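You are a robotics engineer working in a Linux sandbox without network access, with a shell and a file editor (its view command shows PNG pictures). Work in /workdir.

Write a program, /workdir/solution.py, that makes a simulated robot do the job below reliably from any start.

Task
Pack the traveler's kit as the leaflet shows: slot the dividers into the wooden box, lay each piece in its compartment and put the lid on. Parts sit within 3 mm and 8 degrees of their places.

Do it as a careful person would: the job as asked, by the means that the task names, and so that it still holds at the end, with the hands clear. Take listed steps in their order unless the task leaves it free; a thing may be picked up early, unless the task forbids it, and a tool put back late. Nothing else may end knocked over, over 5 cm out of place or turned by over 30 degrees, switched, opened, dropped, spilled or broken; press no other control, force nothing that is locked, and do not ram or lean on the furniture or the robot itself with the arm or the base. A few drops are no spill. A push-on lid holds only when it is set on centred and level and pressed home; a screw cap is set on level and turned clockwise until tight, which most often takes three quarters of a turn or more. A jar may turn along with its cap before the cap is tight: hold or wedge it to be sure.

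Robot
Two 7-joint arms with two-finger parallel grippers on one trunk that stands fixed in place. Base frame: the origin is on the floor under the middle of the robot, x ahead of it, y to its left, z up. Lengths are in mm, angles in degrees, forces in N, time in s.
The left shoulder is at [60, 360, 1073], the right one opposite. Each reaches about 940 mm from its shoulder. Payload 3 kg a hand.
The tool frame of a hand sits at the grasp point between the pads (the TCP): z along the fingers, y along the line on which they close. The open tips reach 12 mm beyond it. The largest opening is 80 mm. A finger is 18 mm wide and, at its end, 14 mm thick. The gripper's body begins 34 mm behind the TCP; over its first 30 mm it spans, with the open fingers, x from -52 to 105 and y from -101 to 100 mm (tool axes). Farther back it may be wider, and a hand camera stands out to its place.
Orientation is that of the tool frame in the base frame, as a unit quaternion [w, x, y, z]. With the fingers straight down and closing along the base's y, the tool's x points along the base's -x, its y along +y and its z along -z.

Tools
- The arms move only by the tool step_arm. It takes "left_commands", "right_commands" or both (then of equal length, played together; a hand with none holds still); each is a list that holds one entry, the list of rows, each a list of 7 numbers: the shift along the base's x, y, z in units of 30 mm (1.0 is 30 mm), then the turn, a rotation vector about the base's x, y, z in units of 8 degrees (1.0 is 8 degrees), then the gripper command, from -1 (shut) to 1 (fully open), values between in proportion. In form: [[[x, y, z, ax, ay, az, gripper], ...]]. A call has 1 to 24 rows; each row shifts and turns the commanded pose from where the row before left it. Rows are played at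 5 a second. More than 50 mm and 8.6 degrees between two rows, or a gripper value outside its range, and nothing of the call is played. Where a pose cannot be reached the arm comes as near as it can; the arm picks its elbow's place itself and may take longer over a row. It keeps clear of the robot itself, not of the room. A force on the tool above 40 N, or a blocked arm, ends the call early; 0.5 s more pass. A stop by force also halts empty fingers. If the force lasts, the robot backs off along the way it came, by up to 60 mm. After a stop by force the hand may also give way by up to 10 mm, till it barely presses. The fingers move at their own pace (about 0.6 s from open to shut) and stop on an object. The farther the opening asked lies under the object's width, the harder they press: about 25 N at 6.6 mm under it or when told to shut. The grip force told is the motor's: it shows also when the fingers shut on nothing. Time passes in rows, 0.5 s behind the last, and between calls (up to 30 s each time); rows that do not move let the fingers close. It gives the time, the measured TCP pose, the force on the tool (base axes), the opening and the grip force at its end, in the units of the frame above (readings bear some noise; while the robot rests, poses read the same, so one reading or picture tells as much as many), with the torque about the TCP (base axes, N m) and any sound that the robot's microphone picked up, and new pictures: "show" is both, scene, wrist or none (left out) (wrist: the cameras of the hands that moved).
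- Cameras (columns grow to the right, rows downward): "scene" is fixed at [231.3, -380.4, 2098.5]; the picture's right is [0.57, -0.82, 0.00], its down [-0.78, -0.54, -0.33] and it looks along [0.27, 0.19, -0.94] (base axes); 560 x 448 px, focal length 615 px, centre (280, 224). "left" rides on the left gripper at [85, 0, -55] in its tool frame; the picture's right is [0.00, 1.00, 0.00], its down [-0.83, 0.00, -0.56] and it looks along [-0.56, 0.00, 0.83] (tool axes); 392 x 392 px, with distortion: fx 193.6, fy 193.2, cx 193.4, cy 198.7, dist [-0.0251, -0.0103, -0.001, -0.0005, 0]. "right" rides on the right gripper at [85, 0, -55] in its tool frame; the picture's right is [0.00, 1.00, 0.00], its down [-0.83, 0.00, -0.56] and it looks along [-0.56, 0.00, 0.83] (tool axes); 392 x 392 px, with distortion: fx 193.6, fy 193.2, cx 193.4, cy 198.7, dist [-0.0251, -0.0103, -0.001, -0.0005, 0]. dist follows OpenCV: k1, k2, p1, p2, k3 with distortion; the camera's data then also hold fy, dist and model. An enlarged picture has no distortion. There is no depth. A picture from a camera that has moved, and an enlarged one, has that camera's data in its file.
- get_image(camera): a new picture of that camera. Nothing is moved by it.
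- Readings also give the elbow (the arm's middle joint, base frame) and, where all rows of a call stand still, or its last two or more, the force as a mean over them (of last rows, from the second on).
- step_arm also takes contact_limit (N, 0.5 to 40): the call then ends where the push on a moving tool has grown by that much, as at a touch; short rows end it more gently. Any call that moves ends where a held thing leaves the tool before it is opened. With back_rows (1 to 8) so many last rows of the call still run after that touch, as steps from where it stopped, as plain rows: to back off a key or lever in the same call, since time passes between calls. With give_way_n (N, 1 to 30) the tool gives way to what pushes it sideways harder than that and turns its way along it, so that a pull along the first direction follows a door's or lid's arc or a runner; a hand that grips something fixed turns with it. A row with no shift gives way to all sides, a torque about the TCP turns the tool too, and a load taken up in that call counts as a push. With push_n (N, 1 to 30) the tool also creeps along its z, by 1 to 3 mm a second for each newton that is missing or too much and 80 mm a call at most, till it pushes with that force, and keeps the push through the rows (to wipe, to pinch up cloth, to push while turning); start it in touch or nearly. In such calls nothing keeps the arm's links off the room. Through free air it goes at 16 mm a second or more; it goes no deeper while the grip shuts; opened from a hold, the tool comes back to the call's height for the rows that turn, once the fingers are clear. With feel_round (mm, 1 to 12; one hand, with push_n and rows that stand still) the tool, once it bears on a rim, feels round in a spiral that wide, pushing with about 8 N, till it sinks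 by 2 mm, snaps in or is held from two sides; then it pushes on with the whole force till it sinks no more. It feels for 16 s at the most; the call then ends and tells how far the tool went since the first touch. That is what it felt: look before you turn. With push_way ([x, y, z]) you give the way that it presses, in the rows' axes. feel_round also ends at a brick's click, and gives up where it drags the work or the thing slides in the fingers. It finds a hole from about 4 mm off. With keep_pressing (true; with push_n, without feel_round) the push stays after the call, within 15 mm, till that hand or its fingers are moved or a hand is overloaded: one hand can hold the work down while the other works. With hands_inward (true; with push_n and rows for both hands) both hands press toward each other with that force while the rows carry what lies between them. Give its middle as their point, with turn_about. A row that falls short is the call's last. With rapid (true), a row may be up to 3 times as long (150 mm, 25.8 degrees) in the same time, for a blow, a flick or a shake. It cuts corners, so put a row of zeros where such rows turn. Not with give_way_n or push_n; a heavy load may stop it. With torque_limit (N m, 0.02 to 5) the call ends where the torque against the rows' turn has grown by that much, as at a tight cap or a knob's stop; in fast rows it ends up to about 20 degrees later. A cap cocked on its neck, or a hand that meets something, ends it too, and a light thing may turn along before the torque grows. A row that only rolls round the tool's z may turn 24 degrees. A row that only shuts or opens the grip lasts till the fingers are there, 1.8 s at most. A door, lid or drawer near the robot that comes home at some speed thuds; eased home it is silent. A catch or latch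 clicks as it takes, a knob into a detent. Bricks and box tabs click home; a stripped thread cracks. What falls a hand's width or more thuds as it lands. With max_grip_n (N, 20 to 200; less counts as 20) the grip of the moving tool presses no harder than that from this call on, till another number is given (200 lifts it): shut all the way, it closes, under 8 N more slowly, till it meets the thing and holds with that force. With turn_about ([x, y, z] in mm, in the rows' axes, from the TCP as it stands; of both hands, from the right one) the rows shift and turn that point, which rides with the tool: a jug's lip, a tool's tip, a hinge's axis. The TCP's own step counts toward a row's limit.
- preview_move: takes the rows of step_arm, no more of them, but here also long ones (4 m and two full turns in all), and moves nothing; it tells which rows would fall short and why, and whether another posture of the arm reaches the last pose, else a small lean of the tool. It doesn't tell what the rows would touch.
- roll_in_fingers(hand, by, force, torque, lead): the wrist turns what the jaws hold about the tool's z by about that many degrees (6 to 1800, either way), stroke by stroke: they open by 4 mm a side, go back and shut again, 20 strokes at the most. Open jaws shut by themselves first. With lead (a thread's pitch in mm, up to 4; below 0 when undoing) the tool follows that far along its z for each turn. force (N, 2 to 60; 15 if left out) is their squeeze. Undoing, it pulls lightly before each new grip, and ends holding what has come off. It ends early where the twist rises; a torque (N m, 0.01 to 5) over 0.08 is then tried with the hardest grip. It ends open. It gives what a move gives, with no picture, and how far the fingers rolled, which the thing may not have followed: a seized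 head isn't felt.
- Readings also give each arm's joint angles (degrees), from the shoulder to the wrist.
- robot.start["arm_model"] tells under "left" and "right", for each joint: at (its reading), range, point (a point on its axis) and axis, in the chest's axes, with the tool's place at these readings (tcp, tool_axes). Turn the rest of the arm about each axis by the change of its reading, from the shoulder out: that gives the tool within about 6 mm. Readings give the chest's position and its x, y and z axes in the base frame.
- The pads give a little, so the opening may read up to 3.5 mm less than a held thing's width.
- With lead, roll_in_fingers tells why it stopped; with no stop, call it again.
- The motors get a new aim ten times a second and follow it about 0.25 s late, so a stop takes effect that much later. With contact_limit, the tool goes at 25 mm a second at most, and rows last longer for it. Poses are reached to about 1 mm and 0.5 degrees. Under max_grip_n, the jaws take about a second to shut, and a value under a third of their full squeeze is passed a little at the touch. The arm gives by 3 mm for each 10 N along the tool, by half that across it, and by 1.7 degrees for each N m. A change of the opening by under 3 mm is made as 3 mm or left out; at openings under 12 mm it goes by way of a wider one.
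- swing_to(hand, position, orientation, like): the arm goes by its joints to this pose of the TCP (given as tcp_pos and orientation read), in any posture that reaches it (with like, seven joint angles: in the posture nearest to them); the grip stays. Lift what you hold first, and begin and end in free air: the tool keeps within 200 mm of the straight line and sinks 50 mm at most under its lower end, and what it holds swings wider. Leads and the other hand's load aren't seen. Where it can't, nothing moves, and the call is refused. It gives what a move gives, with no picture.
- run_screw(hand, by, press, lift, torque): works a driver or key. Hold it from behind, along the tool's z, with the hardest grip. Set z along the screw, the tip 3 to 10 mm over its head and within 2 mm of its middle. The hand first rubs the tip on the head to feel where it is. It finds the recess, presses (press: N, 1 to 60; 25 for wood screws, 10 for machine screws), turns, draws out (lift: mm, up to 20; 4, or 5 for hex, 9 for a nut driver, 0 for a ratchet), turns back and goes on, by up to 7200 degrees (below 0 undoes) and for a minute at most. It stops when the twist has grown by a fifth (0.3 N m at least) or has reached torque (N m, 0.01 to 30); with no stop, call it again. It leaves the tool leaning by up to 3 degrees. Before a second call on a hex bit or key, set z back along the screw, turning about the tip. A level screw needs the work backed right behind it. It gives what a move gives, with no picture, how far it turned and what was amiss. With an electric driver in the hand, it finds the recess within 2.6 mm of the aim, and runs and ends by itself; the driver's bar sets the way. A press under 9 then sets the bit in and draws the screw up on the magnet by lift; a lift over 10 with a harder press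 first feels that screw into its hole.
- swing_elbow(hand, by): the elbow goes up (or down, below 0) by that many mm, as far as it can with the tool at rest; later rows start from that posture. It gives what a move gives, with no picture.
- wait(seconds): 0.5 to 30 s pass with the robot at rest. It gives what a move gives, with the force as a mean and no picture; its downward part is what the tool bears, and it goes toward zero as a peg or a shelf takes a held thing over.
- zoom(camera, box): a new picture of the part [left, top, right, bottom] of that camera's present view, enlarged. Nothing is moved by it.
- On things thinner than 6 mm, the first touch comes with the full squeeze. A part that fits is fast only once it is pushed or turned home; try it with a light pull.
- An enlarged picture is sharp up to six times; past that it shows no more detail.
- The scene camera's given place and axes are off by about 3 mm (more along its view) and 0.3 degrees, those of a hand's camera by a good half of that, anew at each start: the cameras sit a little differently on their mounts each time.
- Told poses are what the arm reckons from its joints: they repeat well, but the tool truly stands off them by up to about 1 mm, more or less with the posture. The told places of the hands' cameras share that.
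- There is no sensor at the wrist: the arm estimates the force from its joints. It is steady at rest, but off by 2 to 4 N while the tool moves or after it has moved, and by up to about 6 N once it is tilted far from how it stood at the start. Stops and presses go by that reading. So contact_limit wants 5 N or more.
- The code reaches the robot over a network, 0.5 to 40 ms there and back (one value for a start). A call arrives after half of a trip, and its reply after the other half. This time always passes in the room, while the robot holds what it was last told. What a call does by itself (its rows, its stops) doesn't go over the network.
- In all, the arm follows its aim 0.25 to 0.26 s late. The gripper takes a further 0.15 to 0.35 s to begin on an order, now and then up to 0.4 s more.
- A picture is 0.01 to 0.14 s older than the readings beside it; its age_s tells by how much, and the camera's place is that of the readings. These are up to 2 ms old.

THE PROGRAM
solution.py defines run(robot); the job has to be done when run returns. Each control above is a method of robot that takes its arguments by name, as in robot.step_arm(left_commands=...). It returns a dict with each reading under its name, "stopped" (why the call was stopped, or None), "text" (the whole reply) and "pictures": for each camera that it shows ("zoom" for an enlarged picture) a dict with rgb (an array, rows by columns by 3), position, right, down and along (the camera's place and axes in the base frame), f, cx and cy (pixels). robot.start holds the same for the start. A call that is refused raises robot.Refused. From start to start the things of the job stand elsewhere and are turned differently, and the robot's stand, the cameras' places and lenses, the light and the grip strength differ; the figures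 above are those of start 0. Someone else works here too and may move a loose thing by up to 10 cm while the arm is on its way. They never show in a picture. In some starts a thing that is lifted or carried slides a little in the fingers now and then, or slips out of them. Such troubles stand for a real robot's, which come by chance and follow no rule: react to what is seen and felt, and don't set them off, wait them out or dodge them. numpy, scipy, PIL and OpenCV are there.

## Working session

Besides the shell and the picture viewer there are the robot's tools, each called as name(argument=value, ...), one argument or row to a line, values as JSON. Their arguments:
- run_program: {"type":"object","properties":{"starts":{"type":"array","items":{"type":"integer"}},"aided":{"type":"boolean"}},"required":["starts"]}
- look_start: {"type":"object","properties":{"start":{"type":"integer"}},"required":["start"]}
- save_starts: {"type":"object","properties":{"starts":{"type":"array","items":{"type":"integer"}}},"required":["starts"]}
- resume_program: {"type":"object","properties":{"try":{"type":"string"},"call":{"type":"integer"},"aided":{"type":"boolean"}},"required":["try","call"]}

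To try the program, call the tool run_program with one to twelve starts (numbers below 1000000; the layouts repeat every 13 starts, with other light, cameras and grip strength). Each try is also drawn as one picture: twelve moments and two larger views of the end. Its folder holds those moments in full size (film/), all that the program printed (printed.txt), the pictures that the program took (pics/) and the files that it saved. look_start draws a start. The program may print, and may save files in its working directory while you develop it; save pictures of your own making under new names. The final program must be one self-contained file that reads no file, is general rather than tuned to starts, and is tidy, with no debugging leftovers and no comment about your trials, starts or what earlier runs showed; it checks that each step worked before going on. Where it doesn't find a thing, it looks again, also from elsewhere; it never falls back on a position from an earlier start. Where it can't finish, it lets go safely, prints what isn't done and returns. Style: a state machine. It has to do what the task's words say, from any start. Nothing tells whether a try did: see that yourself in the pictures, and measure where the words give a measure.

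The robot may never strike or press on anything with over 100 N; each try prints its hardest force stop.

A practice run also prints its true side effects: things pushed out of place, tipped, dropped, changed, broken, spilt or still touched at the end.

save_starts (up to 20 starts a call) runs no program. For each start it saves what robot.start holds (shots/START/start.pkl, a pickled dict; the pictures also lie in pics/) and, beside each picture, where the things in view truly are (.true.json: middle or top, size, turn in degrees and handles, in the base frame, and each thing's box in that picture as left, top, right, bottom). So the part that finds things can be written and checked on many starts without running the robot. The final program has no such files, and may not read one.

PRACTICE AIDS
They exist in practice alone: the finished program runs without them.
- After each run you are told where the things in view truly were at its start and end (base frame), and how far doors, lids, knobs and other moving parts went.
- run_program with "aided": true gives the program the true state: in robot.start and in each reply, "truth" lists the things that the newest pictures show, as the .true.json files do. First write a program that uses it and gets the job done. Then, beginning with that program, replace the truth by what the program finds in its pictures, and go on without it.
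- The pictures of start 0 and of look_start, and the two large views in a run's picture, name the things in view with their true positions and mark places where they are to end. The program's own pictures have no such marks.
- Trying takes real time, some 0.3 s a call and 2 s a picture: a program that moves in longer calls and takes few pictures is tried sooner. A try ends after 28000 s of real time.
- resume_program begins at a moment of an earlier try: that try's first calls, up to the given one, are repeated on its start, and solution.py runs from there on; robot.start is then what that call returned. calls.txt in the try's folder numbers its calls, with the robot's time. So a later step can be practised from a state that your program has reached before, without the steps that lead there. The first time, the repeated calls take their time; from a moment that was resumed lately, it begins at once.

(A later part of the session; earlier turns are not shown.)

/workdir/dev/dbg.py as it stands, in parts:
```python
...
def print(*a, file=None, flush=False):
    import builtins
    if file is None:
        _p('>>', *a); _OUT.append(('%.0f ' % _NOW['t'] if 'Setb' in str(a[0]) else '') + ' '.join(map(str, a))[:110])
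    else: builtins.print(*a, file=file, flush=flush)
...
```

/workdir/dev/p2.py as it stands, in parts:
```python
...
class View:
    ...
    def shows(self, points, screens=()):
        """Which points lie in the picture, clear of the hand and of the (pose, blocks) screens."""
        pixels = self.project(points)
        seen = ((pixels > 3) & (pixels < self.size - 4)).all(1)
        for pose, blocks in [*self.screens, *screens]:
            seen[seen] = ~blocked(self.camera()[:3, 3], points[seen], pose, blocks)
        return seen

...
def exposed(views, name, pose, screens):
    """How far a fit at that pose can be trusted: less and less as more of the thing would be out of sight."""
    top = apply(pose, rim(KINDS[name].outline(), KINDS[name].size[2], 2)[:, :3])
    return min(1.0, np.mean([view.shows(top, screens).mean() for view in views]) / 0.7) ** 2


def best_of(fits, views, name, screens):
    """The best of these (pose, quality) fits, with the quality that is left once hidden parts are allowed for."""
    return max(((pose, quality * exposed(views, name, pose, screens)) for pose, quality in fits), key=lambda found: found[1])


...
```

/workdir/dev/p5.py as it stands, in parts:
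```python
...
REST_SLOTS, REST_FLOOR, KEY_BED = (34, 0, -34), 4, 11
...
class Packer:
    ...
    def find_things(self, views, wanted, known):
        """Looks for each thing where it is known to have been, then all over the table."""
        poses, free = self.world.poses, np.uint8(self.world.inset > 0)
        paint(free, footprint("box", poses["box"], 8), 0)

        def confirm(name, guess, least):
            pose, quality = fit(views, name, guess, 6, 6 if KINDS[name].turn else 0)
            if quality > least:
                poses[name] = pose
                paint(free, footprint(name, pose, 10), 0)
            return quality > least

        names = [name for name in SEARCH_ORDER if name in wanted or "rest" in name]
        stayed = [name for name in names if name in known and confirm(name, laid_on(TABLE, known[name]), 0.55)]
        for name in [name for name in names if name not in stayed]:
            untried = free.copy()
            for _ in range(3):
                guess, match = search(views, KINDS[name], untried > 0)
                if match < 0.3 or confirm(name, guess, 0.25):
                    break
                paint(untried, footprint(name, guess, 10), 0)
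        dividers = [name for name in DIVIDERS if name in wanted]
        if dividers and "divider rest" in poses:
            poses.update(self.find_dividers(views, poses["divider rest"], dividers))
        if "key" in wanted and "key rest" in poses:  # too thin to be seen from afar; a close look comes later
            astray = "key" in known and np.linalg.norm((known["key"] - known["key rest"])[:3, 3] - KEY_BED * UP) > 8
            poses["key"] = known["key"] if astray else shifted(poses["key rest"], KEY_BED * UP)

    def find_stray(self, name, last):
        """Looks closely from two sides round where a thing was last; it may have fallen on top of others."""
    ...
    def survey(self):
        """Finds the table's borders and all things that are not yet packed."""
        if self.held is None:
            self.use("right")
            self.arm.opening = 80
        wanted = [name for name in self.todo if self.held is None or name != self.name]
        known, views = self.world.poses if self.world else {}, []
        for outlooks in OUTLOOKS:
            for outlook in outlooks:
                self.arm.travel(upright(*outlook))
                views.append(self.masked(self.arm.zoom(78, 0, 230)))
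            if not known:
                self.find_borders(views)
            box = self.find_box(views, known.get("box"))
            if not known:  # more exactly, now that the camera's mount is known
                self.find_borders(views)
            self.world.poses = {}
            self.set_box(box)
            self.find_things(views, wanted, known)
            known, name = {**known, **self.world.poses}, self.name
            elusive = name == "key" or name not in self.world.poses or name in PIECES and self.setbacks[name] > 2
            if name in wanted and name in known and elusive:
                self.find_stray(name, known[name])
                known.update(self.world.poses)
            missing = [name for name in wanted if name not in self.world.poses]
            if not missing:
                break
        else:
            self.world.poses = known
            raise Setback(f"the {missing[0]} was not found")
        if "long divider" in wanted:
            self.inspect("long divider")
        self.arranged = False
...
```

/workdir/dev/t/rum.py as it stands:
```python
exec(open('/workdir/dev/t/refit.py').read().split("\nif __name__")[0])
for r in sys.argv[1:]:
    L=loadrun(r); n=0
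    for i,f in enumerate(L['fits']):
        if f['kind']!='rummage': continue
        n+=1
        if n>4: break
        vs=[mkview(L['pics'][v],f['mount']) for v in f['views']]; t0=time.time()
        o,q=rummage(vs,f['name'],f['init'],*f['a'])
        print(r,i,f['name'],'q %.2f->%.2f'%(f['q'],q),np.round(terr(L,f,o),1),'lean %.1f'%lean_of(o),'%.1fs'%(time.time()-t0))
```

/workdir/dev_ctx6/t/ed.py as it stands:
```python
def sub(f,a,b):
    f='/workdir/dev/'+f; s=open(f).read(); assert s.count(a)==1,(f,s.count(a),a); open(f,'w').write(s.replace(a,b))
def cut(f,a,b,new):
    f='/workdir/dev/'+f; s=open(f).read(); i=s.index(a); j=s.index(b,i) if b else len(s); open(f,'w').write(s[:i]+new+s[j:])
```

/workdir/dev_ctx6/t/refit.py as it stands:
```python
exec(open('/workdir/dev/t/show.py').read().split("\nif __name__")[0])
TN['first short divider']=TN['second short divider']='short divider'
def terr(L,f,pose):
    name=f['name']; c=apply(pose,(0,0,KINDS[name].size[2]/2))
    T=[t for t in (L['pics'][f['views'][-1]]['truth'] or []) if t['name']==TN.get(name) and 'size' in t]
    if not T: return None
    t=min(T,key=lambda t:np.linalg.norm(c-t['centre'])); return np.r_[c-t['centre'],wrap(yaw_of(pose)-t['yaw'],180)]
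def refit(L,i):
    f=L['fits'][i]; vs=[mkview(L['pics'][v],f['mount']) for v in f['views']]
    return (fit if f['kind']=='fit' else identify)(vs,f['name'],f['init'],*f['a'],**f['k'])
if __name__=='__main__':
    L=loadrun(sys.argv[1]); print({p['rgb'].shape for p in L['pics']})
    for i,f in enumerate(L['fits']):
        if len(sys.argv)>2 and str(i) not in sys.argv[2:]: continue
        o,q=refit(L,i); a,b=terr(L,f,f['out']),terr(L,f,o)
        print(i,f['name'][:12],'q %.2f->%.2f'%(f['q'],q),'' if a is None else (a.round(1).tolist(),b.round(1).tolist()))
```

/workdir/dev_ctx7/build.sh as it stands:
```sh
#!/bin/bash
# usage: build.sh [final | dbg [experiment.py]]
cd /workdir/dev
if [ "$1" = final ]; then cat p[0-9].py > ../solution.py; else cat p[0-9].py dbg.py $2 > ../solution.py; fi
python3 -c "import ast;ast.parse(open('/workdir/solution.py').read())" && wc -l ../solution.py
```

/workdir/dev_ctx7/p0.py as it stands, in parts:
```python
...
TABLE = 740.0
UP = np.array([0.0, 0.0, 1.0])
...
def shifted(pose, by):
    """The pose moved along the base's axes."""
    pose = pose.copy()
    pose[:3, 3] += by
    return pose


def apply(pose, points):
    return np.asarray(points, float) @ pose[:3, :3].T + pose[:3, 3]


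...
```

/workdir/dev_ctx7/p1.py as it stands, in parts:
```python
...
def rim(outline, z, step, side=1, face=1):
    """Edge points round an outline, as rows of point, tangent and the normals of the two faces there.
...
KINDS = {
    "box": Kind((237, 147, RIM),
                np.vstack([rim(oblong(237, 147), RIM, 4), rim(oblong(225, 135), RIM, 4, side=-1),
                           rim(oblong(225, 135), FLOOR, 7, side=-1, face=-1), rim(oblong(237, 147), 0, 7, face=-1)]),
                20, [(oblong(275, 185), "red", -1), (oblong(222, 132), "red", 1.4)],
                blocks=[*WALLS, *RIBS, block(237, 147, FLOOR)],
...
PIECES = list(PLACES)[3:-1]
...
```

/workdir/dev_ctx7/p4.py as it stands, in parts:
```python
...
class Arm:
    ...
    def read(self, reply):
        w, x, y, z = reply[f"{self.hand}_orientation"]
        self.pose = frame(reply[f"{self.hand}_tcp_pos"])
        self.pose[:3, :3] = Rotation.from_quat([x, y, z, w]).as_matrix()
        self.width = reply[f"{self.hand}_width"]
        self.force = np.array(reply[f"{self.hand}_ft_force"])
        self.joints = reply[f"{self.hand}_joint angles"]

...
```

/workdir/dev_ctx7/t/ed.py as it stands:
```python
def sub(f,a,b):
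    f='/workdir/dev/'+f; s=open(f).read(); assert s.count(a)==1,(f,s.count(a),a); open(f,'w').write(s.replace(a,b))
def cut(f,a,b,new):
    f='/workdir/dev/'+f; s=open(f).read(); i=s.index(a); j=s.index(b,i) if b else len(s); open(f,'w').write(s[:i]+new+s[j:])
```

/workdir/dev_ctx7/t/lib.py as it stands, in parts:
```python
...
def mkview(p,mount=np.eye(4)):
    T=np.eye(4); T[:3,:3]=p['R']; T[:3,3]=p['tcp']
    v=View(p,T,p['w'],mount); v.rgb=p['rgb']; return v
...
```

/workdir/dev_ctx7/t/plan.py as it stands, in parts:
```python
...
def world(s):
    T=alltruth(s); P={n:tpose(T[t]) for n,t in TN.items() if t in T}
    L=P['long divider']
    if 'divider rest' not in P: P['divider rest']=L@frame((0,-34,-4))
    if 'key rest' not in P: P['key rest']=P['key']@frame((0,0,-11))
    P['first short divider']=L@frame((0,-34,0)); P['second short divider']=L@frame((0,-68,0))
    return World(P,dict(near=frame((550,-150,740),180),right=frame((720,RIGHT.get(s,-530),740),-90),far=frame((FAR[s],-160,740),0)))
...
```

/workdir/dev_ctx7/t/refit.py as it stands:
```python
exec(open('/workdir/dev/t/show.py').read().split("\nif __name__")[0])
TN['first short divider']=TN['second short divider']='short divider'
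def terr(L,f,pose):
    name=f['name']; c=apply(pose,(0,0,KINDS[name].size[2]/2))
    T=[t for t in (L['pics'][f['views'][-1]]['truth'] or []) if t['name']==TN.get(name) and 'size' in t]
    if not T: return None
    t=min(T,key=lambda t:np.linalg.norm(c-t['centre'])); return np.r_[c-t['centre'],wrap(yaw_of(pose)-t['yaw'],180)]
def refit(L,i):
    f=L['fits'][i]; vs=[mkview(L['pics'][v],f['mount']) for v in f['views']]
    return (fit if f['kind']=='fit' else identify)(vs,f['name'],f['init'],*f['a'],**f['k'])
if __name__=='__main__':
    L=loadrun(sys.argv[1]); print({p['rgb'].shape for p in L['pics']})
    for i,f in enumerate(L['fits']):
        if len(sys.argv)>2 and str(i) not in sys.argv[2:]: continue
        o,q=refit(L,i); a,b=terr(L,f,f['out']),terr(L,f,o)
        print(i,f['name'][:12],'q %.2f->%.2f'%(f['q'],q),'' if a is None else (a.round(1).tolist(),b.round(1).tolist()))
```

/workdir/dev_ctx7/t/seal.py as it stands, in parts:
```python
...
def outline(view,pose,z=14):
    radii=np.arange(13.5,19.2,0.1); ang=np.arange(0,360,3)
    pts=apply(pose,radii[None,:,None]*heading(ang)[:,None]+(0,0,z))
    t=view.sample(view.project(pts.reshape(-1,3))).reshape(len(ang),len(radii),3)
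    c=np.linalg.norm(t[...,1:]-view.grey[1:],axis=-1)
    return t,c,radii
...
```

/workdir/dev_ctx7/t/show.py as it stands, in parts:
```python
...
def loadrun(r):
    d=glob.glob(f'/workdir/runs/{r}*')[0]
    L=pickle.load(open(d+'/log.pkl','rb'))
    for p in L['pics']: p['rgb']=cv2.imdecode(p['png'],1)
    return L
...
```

View /workdir/view/a.png

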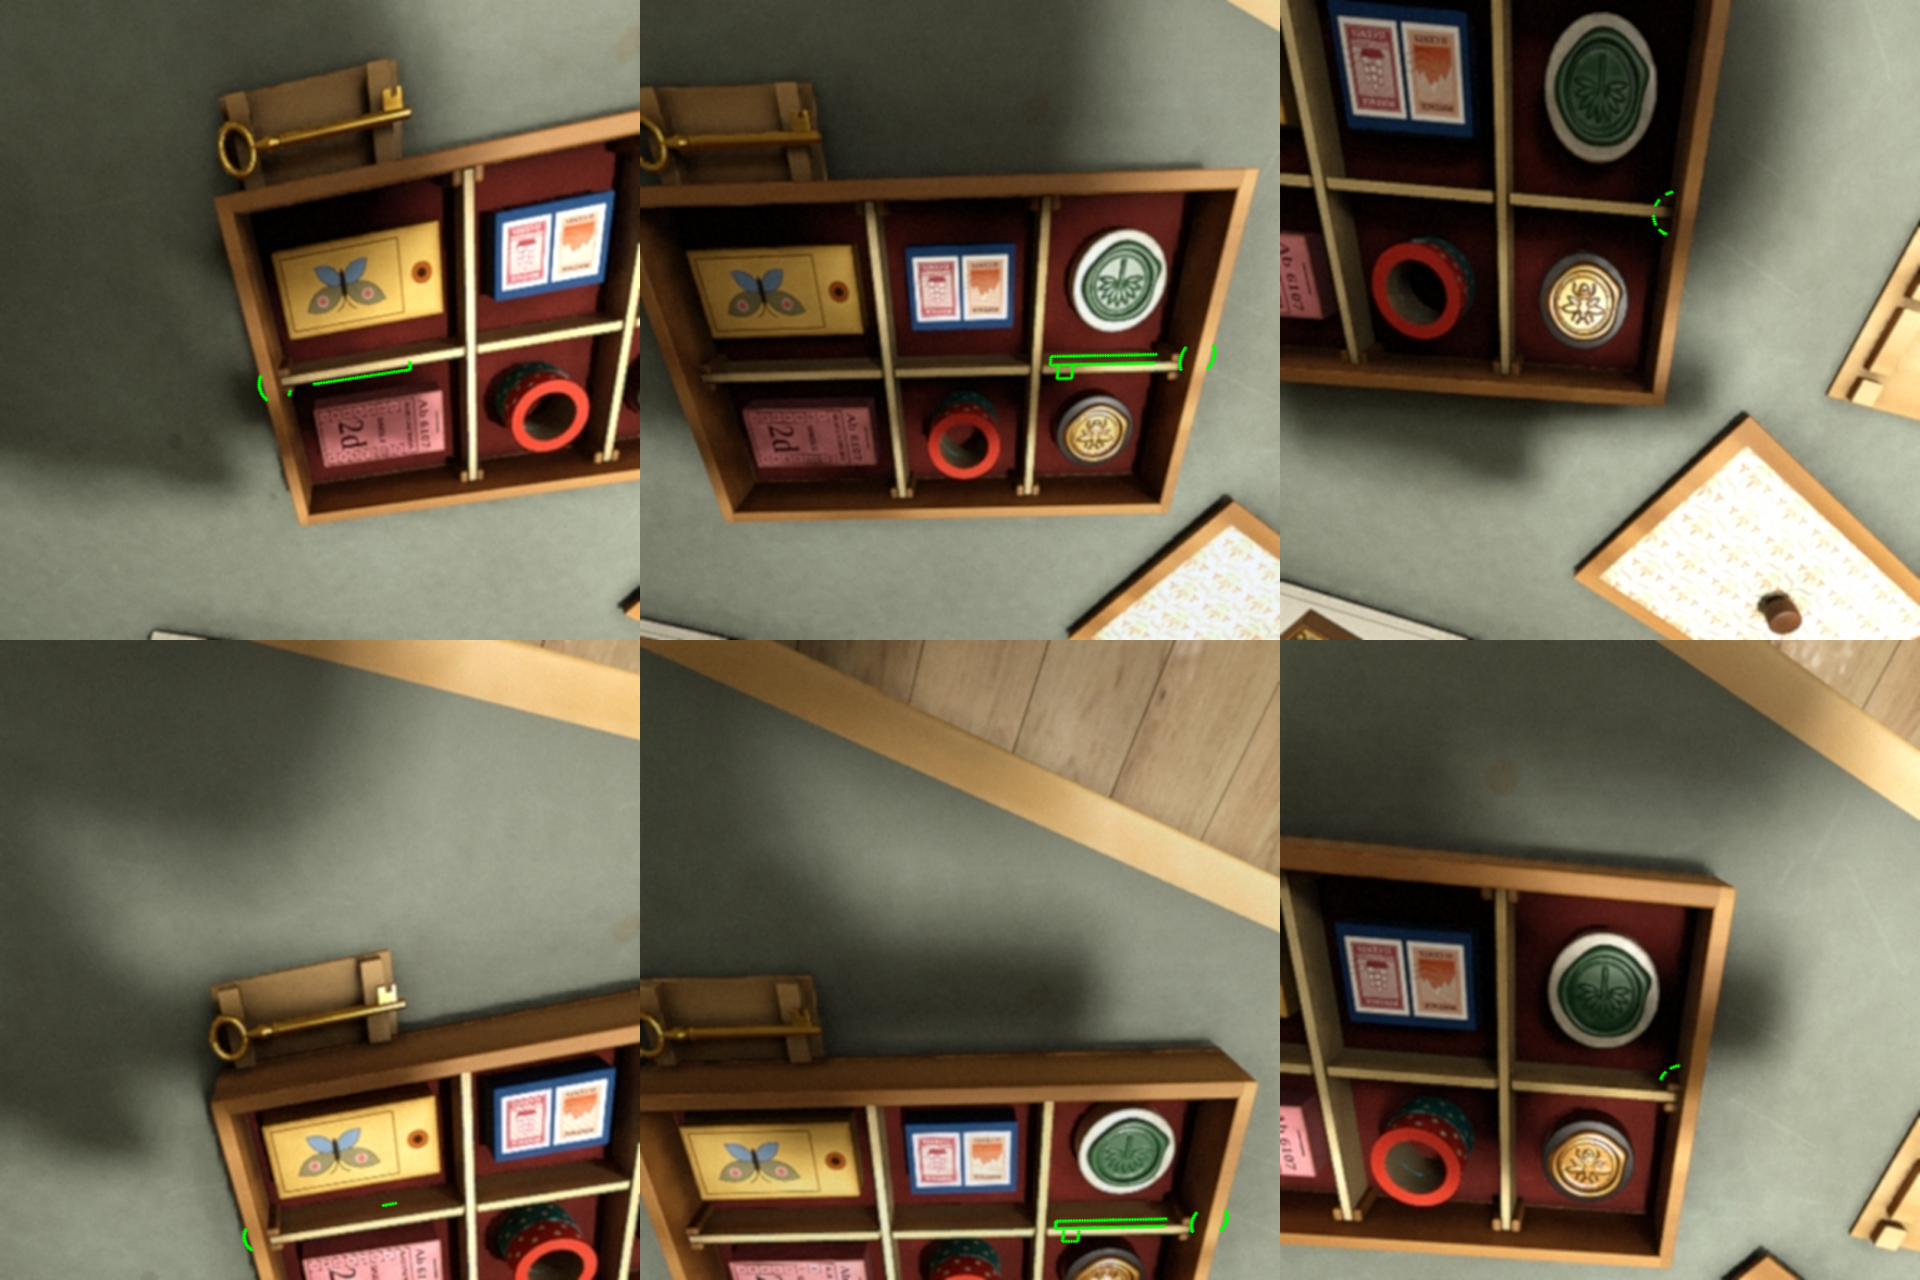

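```bash
cd /workdir && cat > /tmp/e.py <<'EOF'
exec(open('/workdir/dev/t/ed.py').read())
cut('p2.py', '    top = apply(pose, rim(KINDS[name].outline()', 'def best_of(', '''    edges = KINDS[name].edges
    top = apply(pose, edges[edges[:, 11] > 0, :3])
    return min(1.0, np.mean([view.shows(top, screens).mean() for view in views]) / 0.9) ** 2


''')
EOF
python3 /tmp/e.py; OMP_NUM_THREADS=1 python3 dev/t/rum.py 031_start66 028_start43 030_start57 030_start59 
cat > /tmp/x.py <<'EOF'
exec(open('/workdir/dev/t/refit.py').read().split("\nif __name__")[0])
from collections import defaultdict
E=defaultdict(list)
for r in sorted(glob.glob('/workdir/runs/029*')+glob.glob('/workdir/runs/031*')):
    L=loadrun(r.split('/')[-1])
    for i,f in enumerate(L['fits']):
        if f['kind']!='ident': continue
        vs=[mkview(L['pics'][v],f['mount']) for v in f['views']]
        e=exposed(vs,f['name'],f['out'],f['a'][1]); E[f['name']].append(e)
        if e<.9: print(r[-11:],i,f['name'],round(e,2),round(f['q'],2),terr(L,f,f['out']).round(0))
print({k:(len(v),round(min(v),2)) for k,v in E.items()})
EOF
python3 /tmp/x.py
```

```text
031_start66 150 key q 0.54->0.71 [-1.4 -0.1 -0.5 -0.4] lean 1.3 7.3s
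031_start66 158 key q 0.42->0.37 [-39.5 149.8  28.4  -0.9] lean 2.6 7.0s
031_start66 167 key q 0.68->0.37 [ 15.2 188.3  13.5  -1.3] lean 1.2 6.5s
031_start66 175 key q 0.77->0.41 [ 19.4 183.8  19.5   0.5] lean 7.1 6.1s
028_start43 32 long divider q 0.98->0.98 [ 0.3 -1.2 -0.3 -0.3] lean 0.1 3.9s
028_start43 45 long divider q 0.99->0.98 [ 0.3 -7.5 -0.4 -0.4] lean 0.1 4.1s
030_start57 32 long divider q 0.66->0.81 [ 0.6  0.1  0.1 -0.2] lean 9.0 3.6s
030_start59 35 long divider q 0.97->0.97 [-0.3  0.5  0.3 -0.2] lean 0.2 3.8s
030_start59 100 tree tin q 0.45->0.43 [  0.5   0.8  -3.5 -17. ] lean 22.9 0.5s
030_start59 115 tree tin q 0.39->0.38 [ -0.5   4.7   1.  -17. ] lean 27.3 0.5s
030_start59 126 tree tin q 0.36->0.36 [  0.1   4.6  -8.6 -17. ] lean 17.2 0.6s
029_start42 57 bee tin 0.8 0.82 [ 1.  2.  0. -5.]
029_start47 135 manila tags 0.89 1.0 [ 1. -2.  0. -0.]
029_start55 120 manila tags 0.89 0.89 [-0.  0.  0. -1.]
031_start62 138 manila tags 0.89 0.93 [-0. -0.  0. -0.]
031_start66 81 teal tape 0.54 0.17 [-28.  20.   0.  18.]
031_start66 82 teal tape 0.54 0.15 [-27.  20.   0.  18.]
031_start66 143 key 0.04 0.71 [17.  8.  0.  0.]
031_start66 144 key 0.04 0.62 [17.  7.  0.  0.]
031_start66 145 key 0.04 0.51 [12. 22.  0. -0.]
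031_start66 151 key 0.1 0.4 [-15.  82.  12.  -2.]
031_start66 152 key 0.08 0.29 [-16.  85.  12.  -1.]
031_start66 153 key 0.07 0.39 [-19.  92.  12.  -1.]
031_start66 159 key 0.08 0.22 [-15.  82.  12.  -2.]
031_start66 160 key 0.08 0.35 [-16.  85.  12.  -2.]
031_start66 161 key 0.07 0.42 [-18.  92.  12.  -1.]
031_start66 168 key 0.78 0.56 [ 18. 181.  14.  -1.]
031_start66 169 key 0.76 0.48 [ 18. 181.  14.  -5.]
031_start66 181 key 0.12 0.86 [ 38. 178.  -7. -81.]
{'long divider': (25, 1.0), 'first short divider': (12, 1.0), 'second short divider': (13, 1.0), 'bee tin': (83, np.float64(0.8)), 'tree tin': (53, 1.0), 'teal tape': (33, np.float64(0.54)), 'stamp box': (40, 1.0), 'pink tickets': (37, 1.0), 'manila tags': (42, np.float64(0.89)), 'red tape': (39, 1.0), 'key': (46, np.float64(0.04))}
```

```bash
cd /workdir && cat > /tmp/e.py <<'EOF'
exec(open('/workdir/dev/t/ed.py').read())
sub('p5.py', '''            astray = "key" in known and np.linalg.norm((known["key"] - known["key rest"])[:3, 3] - KEY_BED * UP) > 8
            poses["key"] = known["key"] if astray else shifted(poses["key rest"], KEY_BED * UP)
''', '''            set_aside = "key" in known and known["key"][2, 3] < TABLE + 3 and self.name != "key"
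            poses["key"] = known["key"] if set_aside else shifted(poses["key rest"], KEY_BED * UP)
''')
sub('p5.py', '''            known, name = {**known, **self.world.poses}, self.name
            elusive = name == "key" or name not in self.world.poses or name in PIECES and self.setbacks[name] > 2
            if name in wanted and name in known and elusive:
                self.find_stray(name, known[name])
                known.update(self.world.poses)
''', '''            if name in wanted and name in known:
                if name == "key" or name not in self.world.poses:
                    self.find_stray(name, known[name])
                elif name in PIECES and self.setbacks[name] > 2:  # it may not lie flat on the table
                    self.find_stray(name, self.world.poses[name])
            known = {**known, **self.world.poses}
''')
sub('p5.py', '''        wanted = [name for name in self.todo if self.held is None or name != self.name]
        known, views = self.world.poses if self.world else {}, []
''', '''        name, known, views = self.name, self.world.poses if self.world else {}, []
        wanted = [other for other in self.todo if self.held is None or other != name]
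''')
sub('p5.py', "missing = [name for name in wanted if name not in self.world.poses]", "missing = [other for other in wanted if other not in self.world.poses]")
EOF
python3 /tmp/e.py; dev/build.sh dbg; for s in 60 62 63 64 65; do grep -h -B1 -A0 "left the tool" runs/031_start$s/log.txt | grep -v '^--' | cut -c1-110; grep -h "SETBACK" -A1 runs/031_start$s/log.txt >/dev/null; grep -h "STATE recover" runs/031_start$s/log.txt; done
```

```text
2125 ../solution.py
 379.1 STATE lay teal tape
 380.3 #298 step_ r n3 [790.5, -433.2, 828.5] yaw -14.8 lean 0.1 w 22.4 F [-0.1, 0.7, -0.9] q [1, 51, -9, 79, 
 433.3 #343 step_ r n3 [797.4, -121.3, 808.9] yaw -39.2 lean 0.2 w 31.5 F [-0.9, -0.4, 1.1] q [23, 62, -8, 60,
 434.7 #344 step_ r n12 [796.7, -121.0, 794.0] yaw -39.2 lean 0.2 w 0.0 F [0.7, 0.4, 0.0] q [22, 64, -8, 59, 8
 380.3 STATE recover teal tape
 434.7 STATE recover teal tape
 587.7 #470 step_ r n3 [839.7, -380.6, 771.0] yaw -21.3 lean 6.2 w 34.7 F [-0.9, -1.1, 1.8] q [6, 64, -12, 65,
 588.2 #471 step_ r n5 [839.4, -380.3, 768.6] yaw -21.2 lean 6.2 w 14.6 F [0.1, -0.5, 1.3] q [6, 64, -12, 65, 
 368.6 STATE recover tree tin
 588.2 STATE recover manila tags
 210.2 STATE level second short divider
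 211.3 #154 step_ r n3 [568.3, 138.9, 830.9] yaw 91.4 lean 0.1 w 0.0 F [-0.5, 2.3, -0.4] q [43, 46, 2, 86, -2,
 855.1 STATE fit_lid lid
 856.2 #699 step_ l n4 [807.4, 128.1, 827.7] yaw 164.6 lean 21.9 w 0.0 F [0.0, -2.1, -0.5] q [15, 51, 3, 85, -
 211.3 STATE recover second short divider
 321.2 STATE recover bee tin
 856.2 STATE recover lid
 258.9 #197 step_ r n3 [892.0, -321.2, 828.9] yaw 3.0 lean 18.0 w 38.6 F [0.9, -1.0, 0.2] q [8, 64, -8, 60, 11
 260.2 #198 step_ r n3 [841.2, -310.0, 829.4] yaw 4.0 lean 18.2 w 0.0 F [2.7, -2.3, 0.1] q [10, 52, -8, 82, 11
 260.2 STATE recover bee tin
 255.5 STATE lay bee tin
 256.7 #192 step_ r n3 [770.6, -341.9, 828.0] yaw 96.0 lean 0.0 w 14.3 F [-1.2, -1.0, -0.9] q [6, 46, -5, 87, 
 627.9 #498 step_ r n7 [806.4, -348.4, 827.5] yaw -74.9 lean 0.3 w 32.5 F [-0.3, -1.5, -0.8] q [7, 53, -9, 74,
 630.3 #499 step_ r n11 [797.4, -283.6, 827.4] yaw -17.1 lean 0.0 w 0.0 F [-0.3, -1.4, 0.4] q [5, 52, 2, 76, -
 256.7 STATE recover bee tin
 630.3 STATE recover red tape
```

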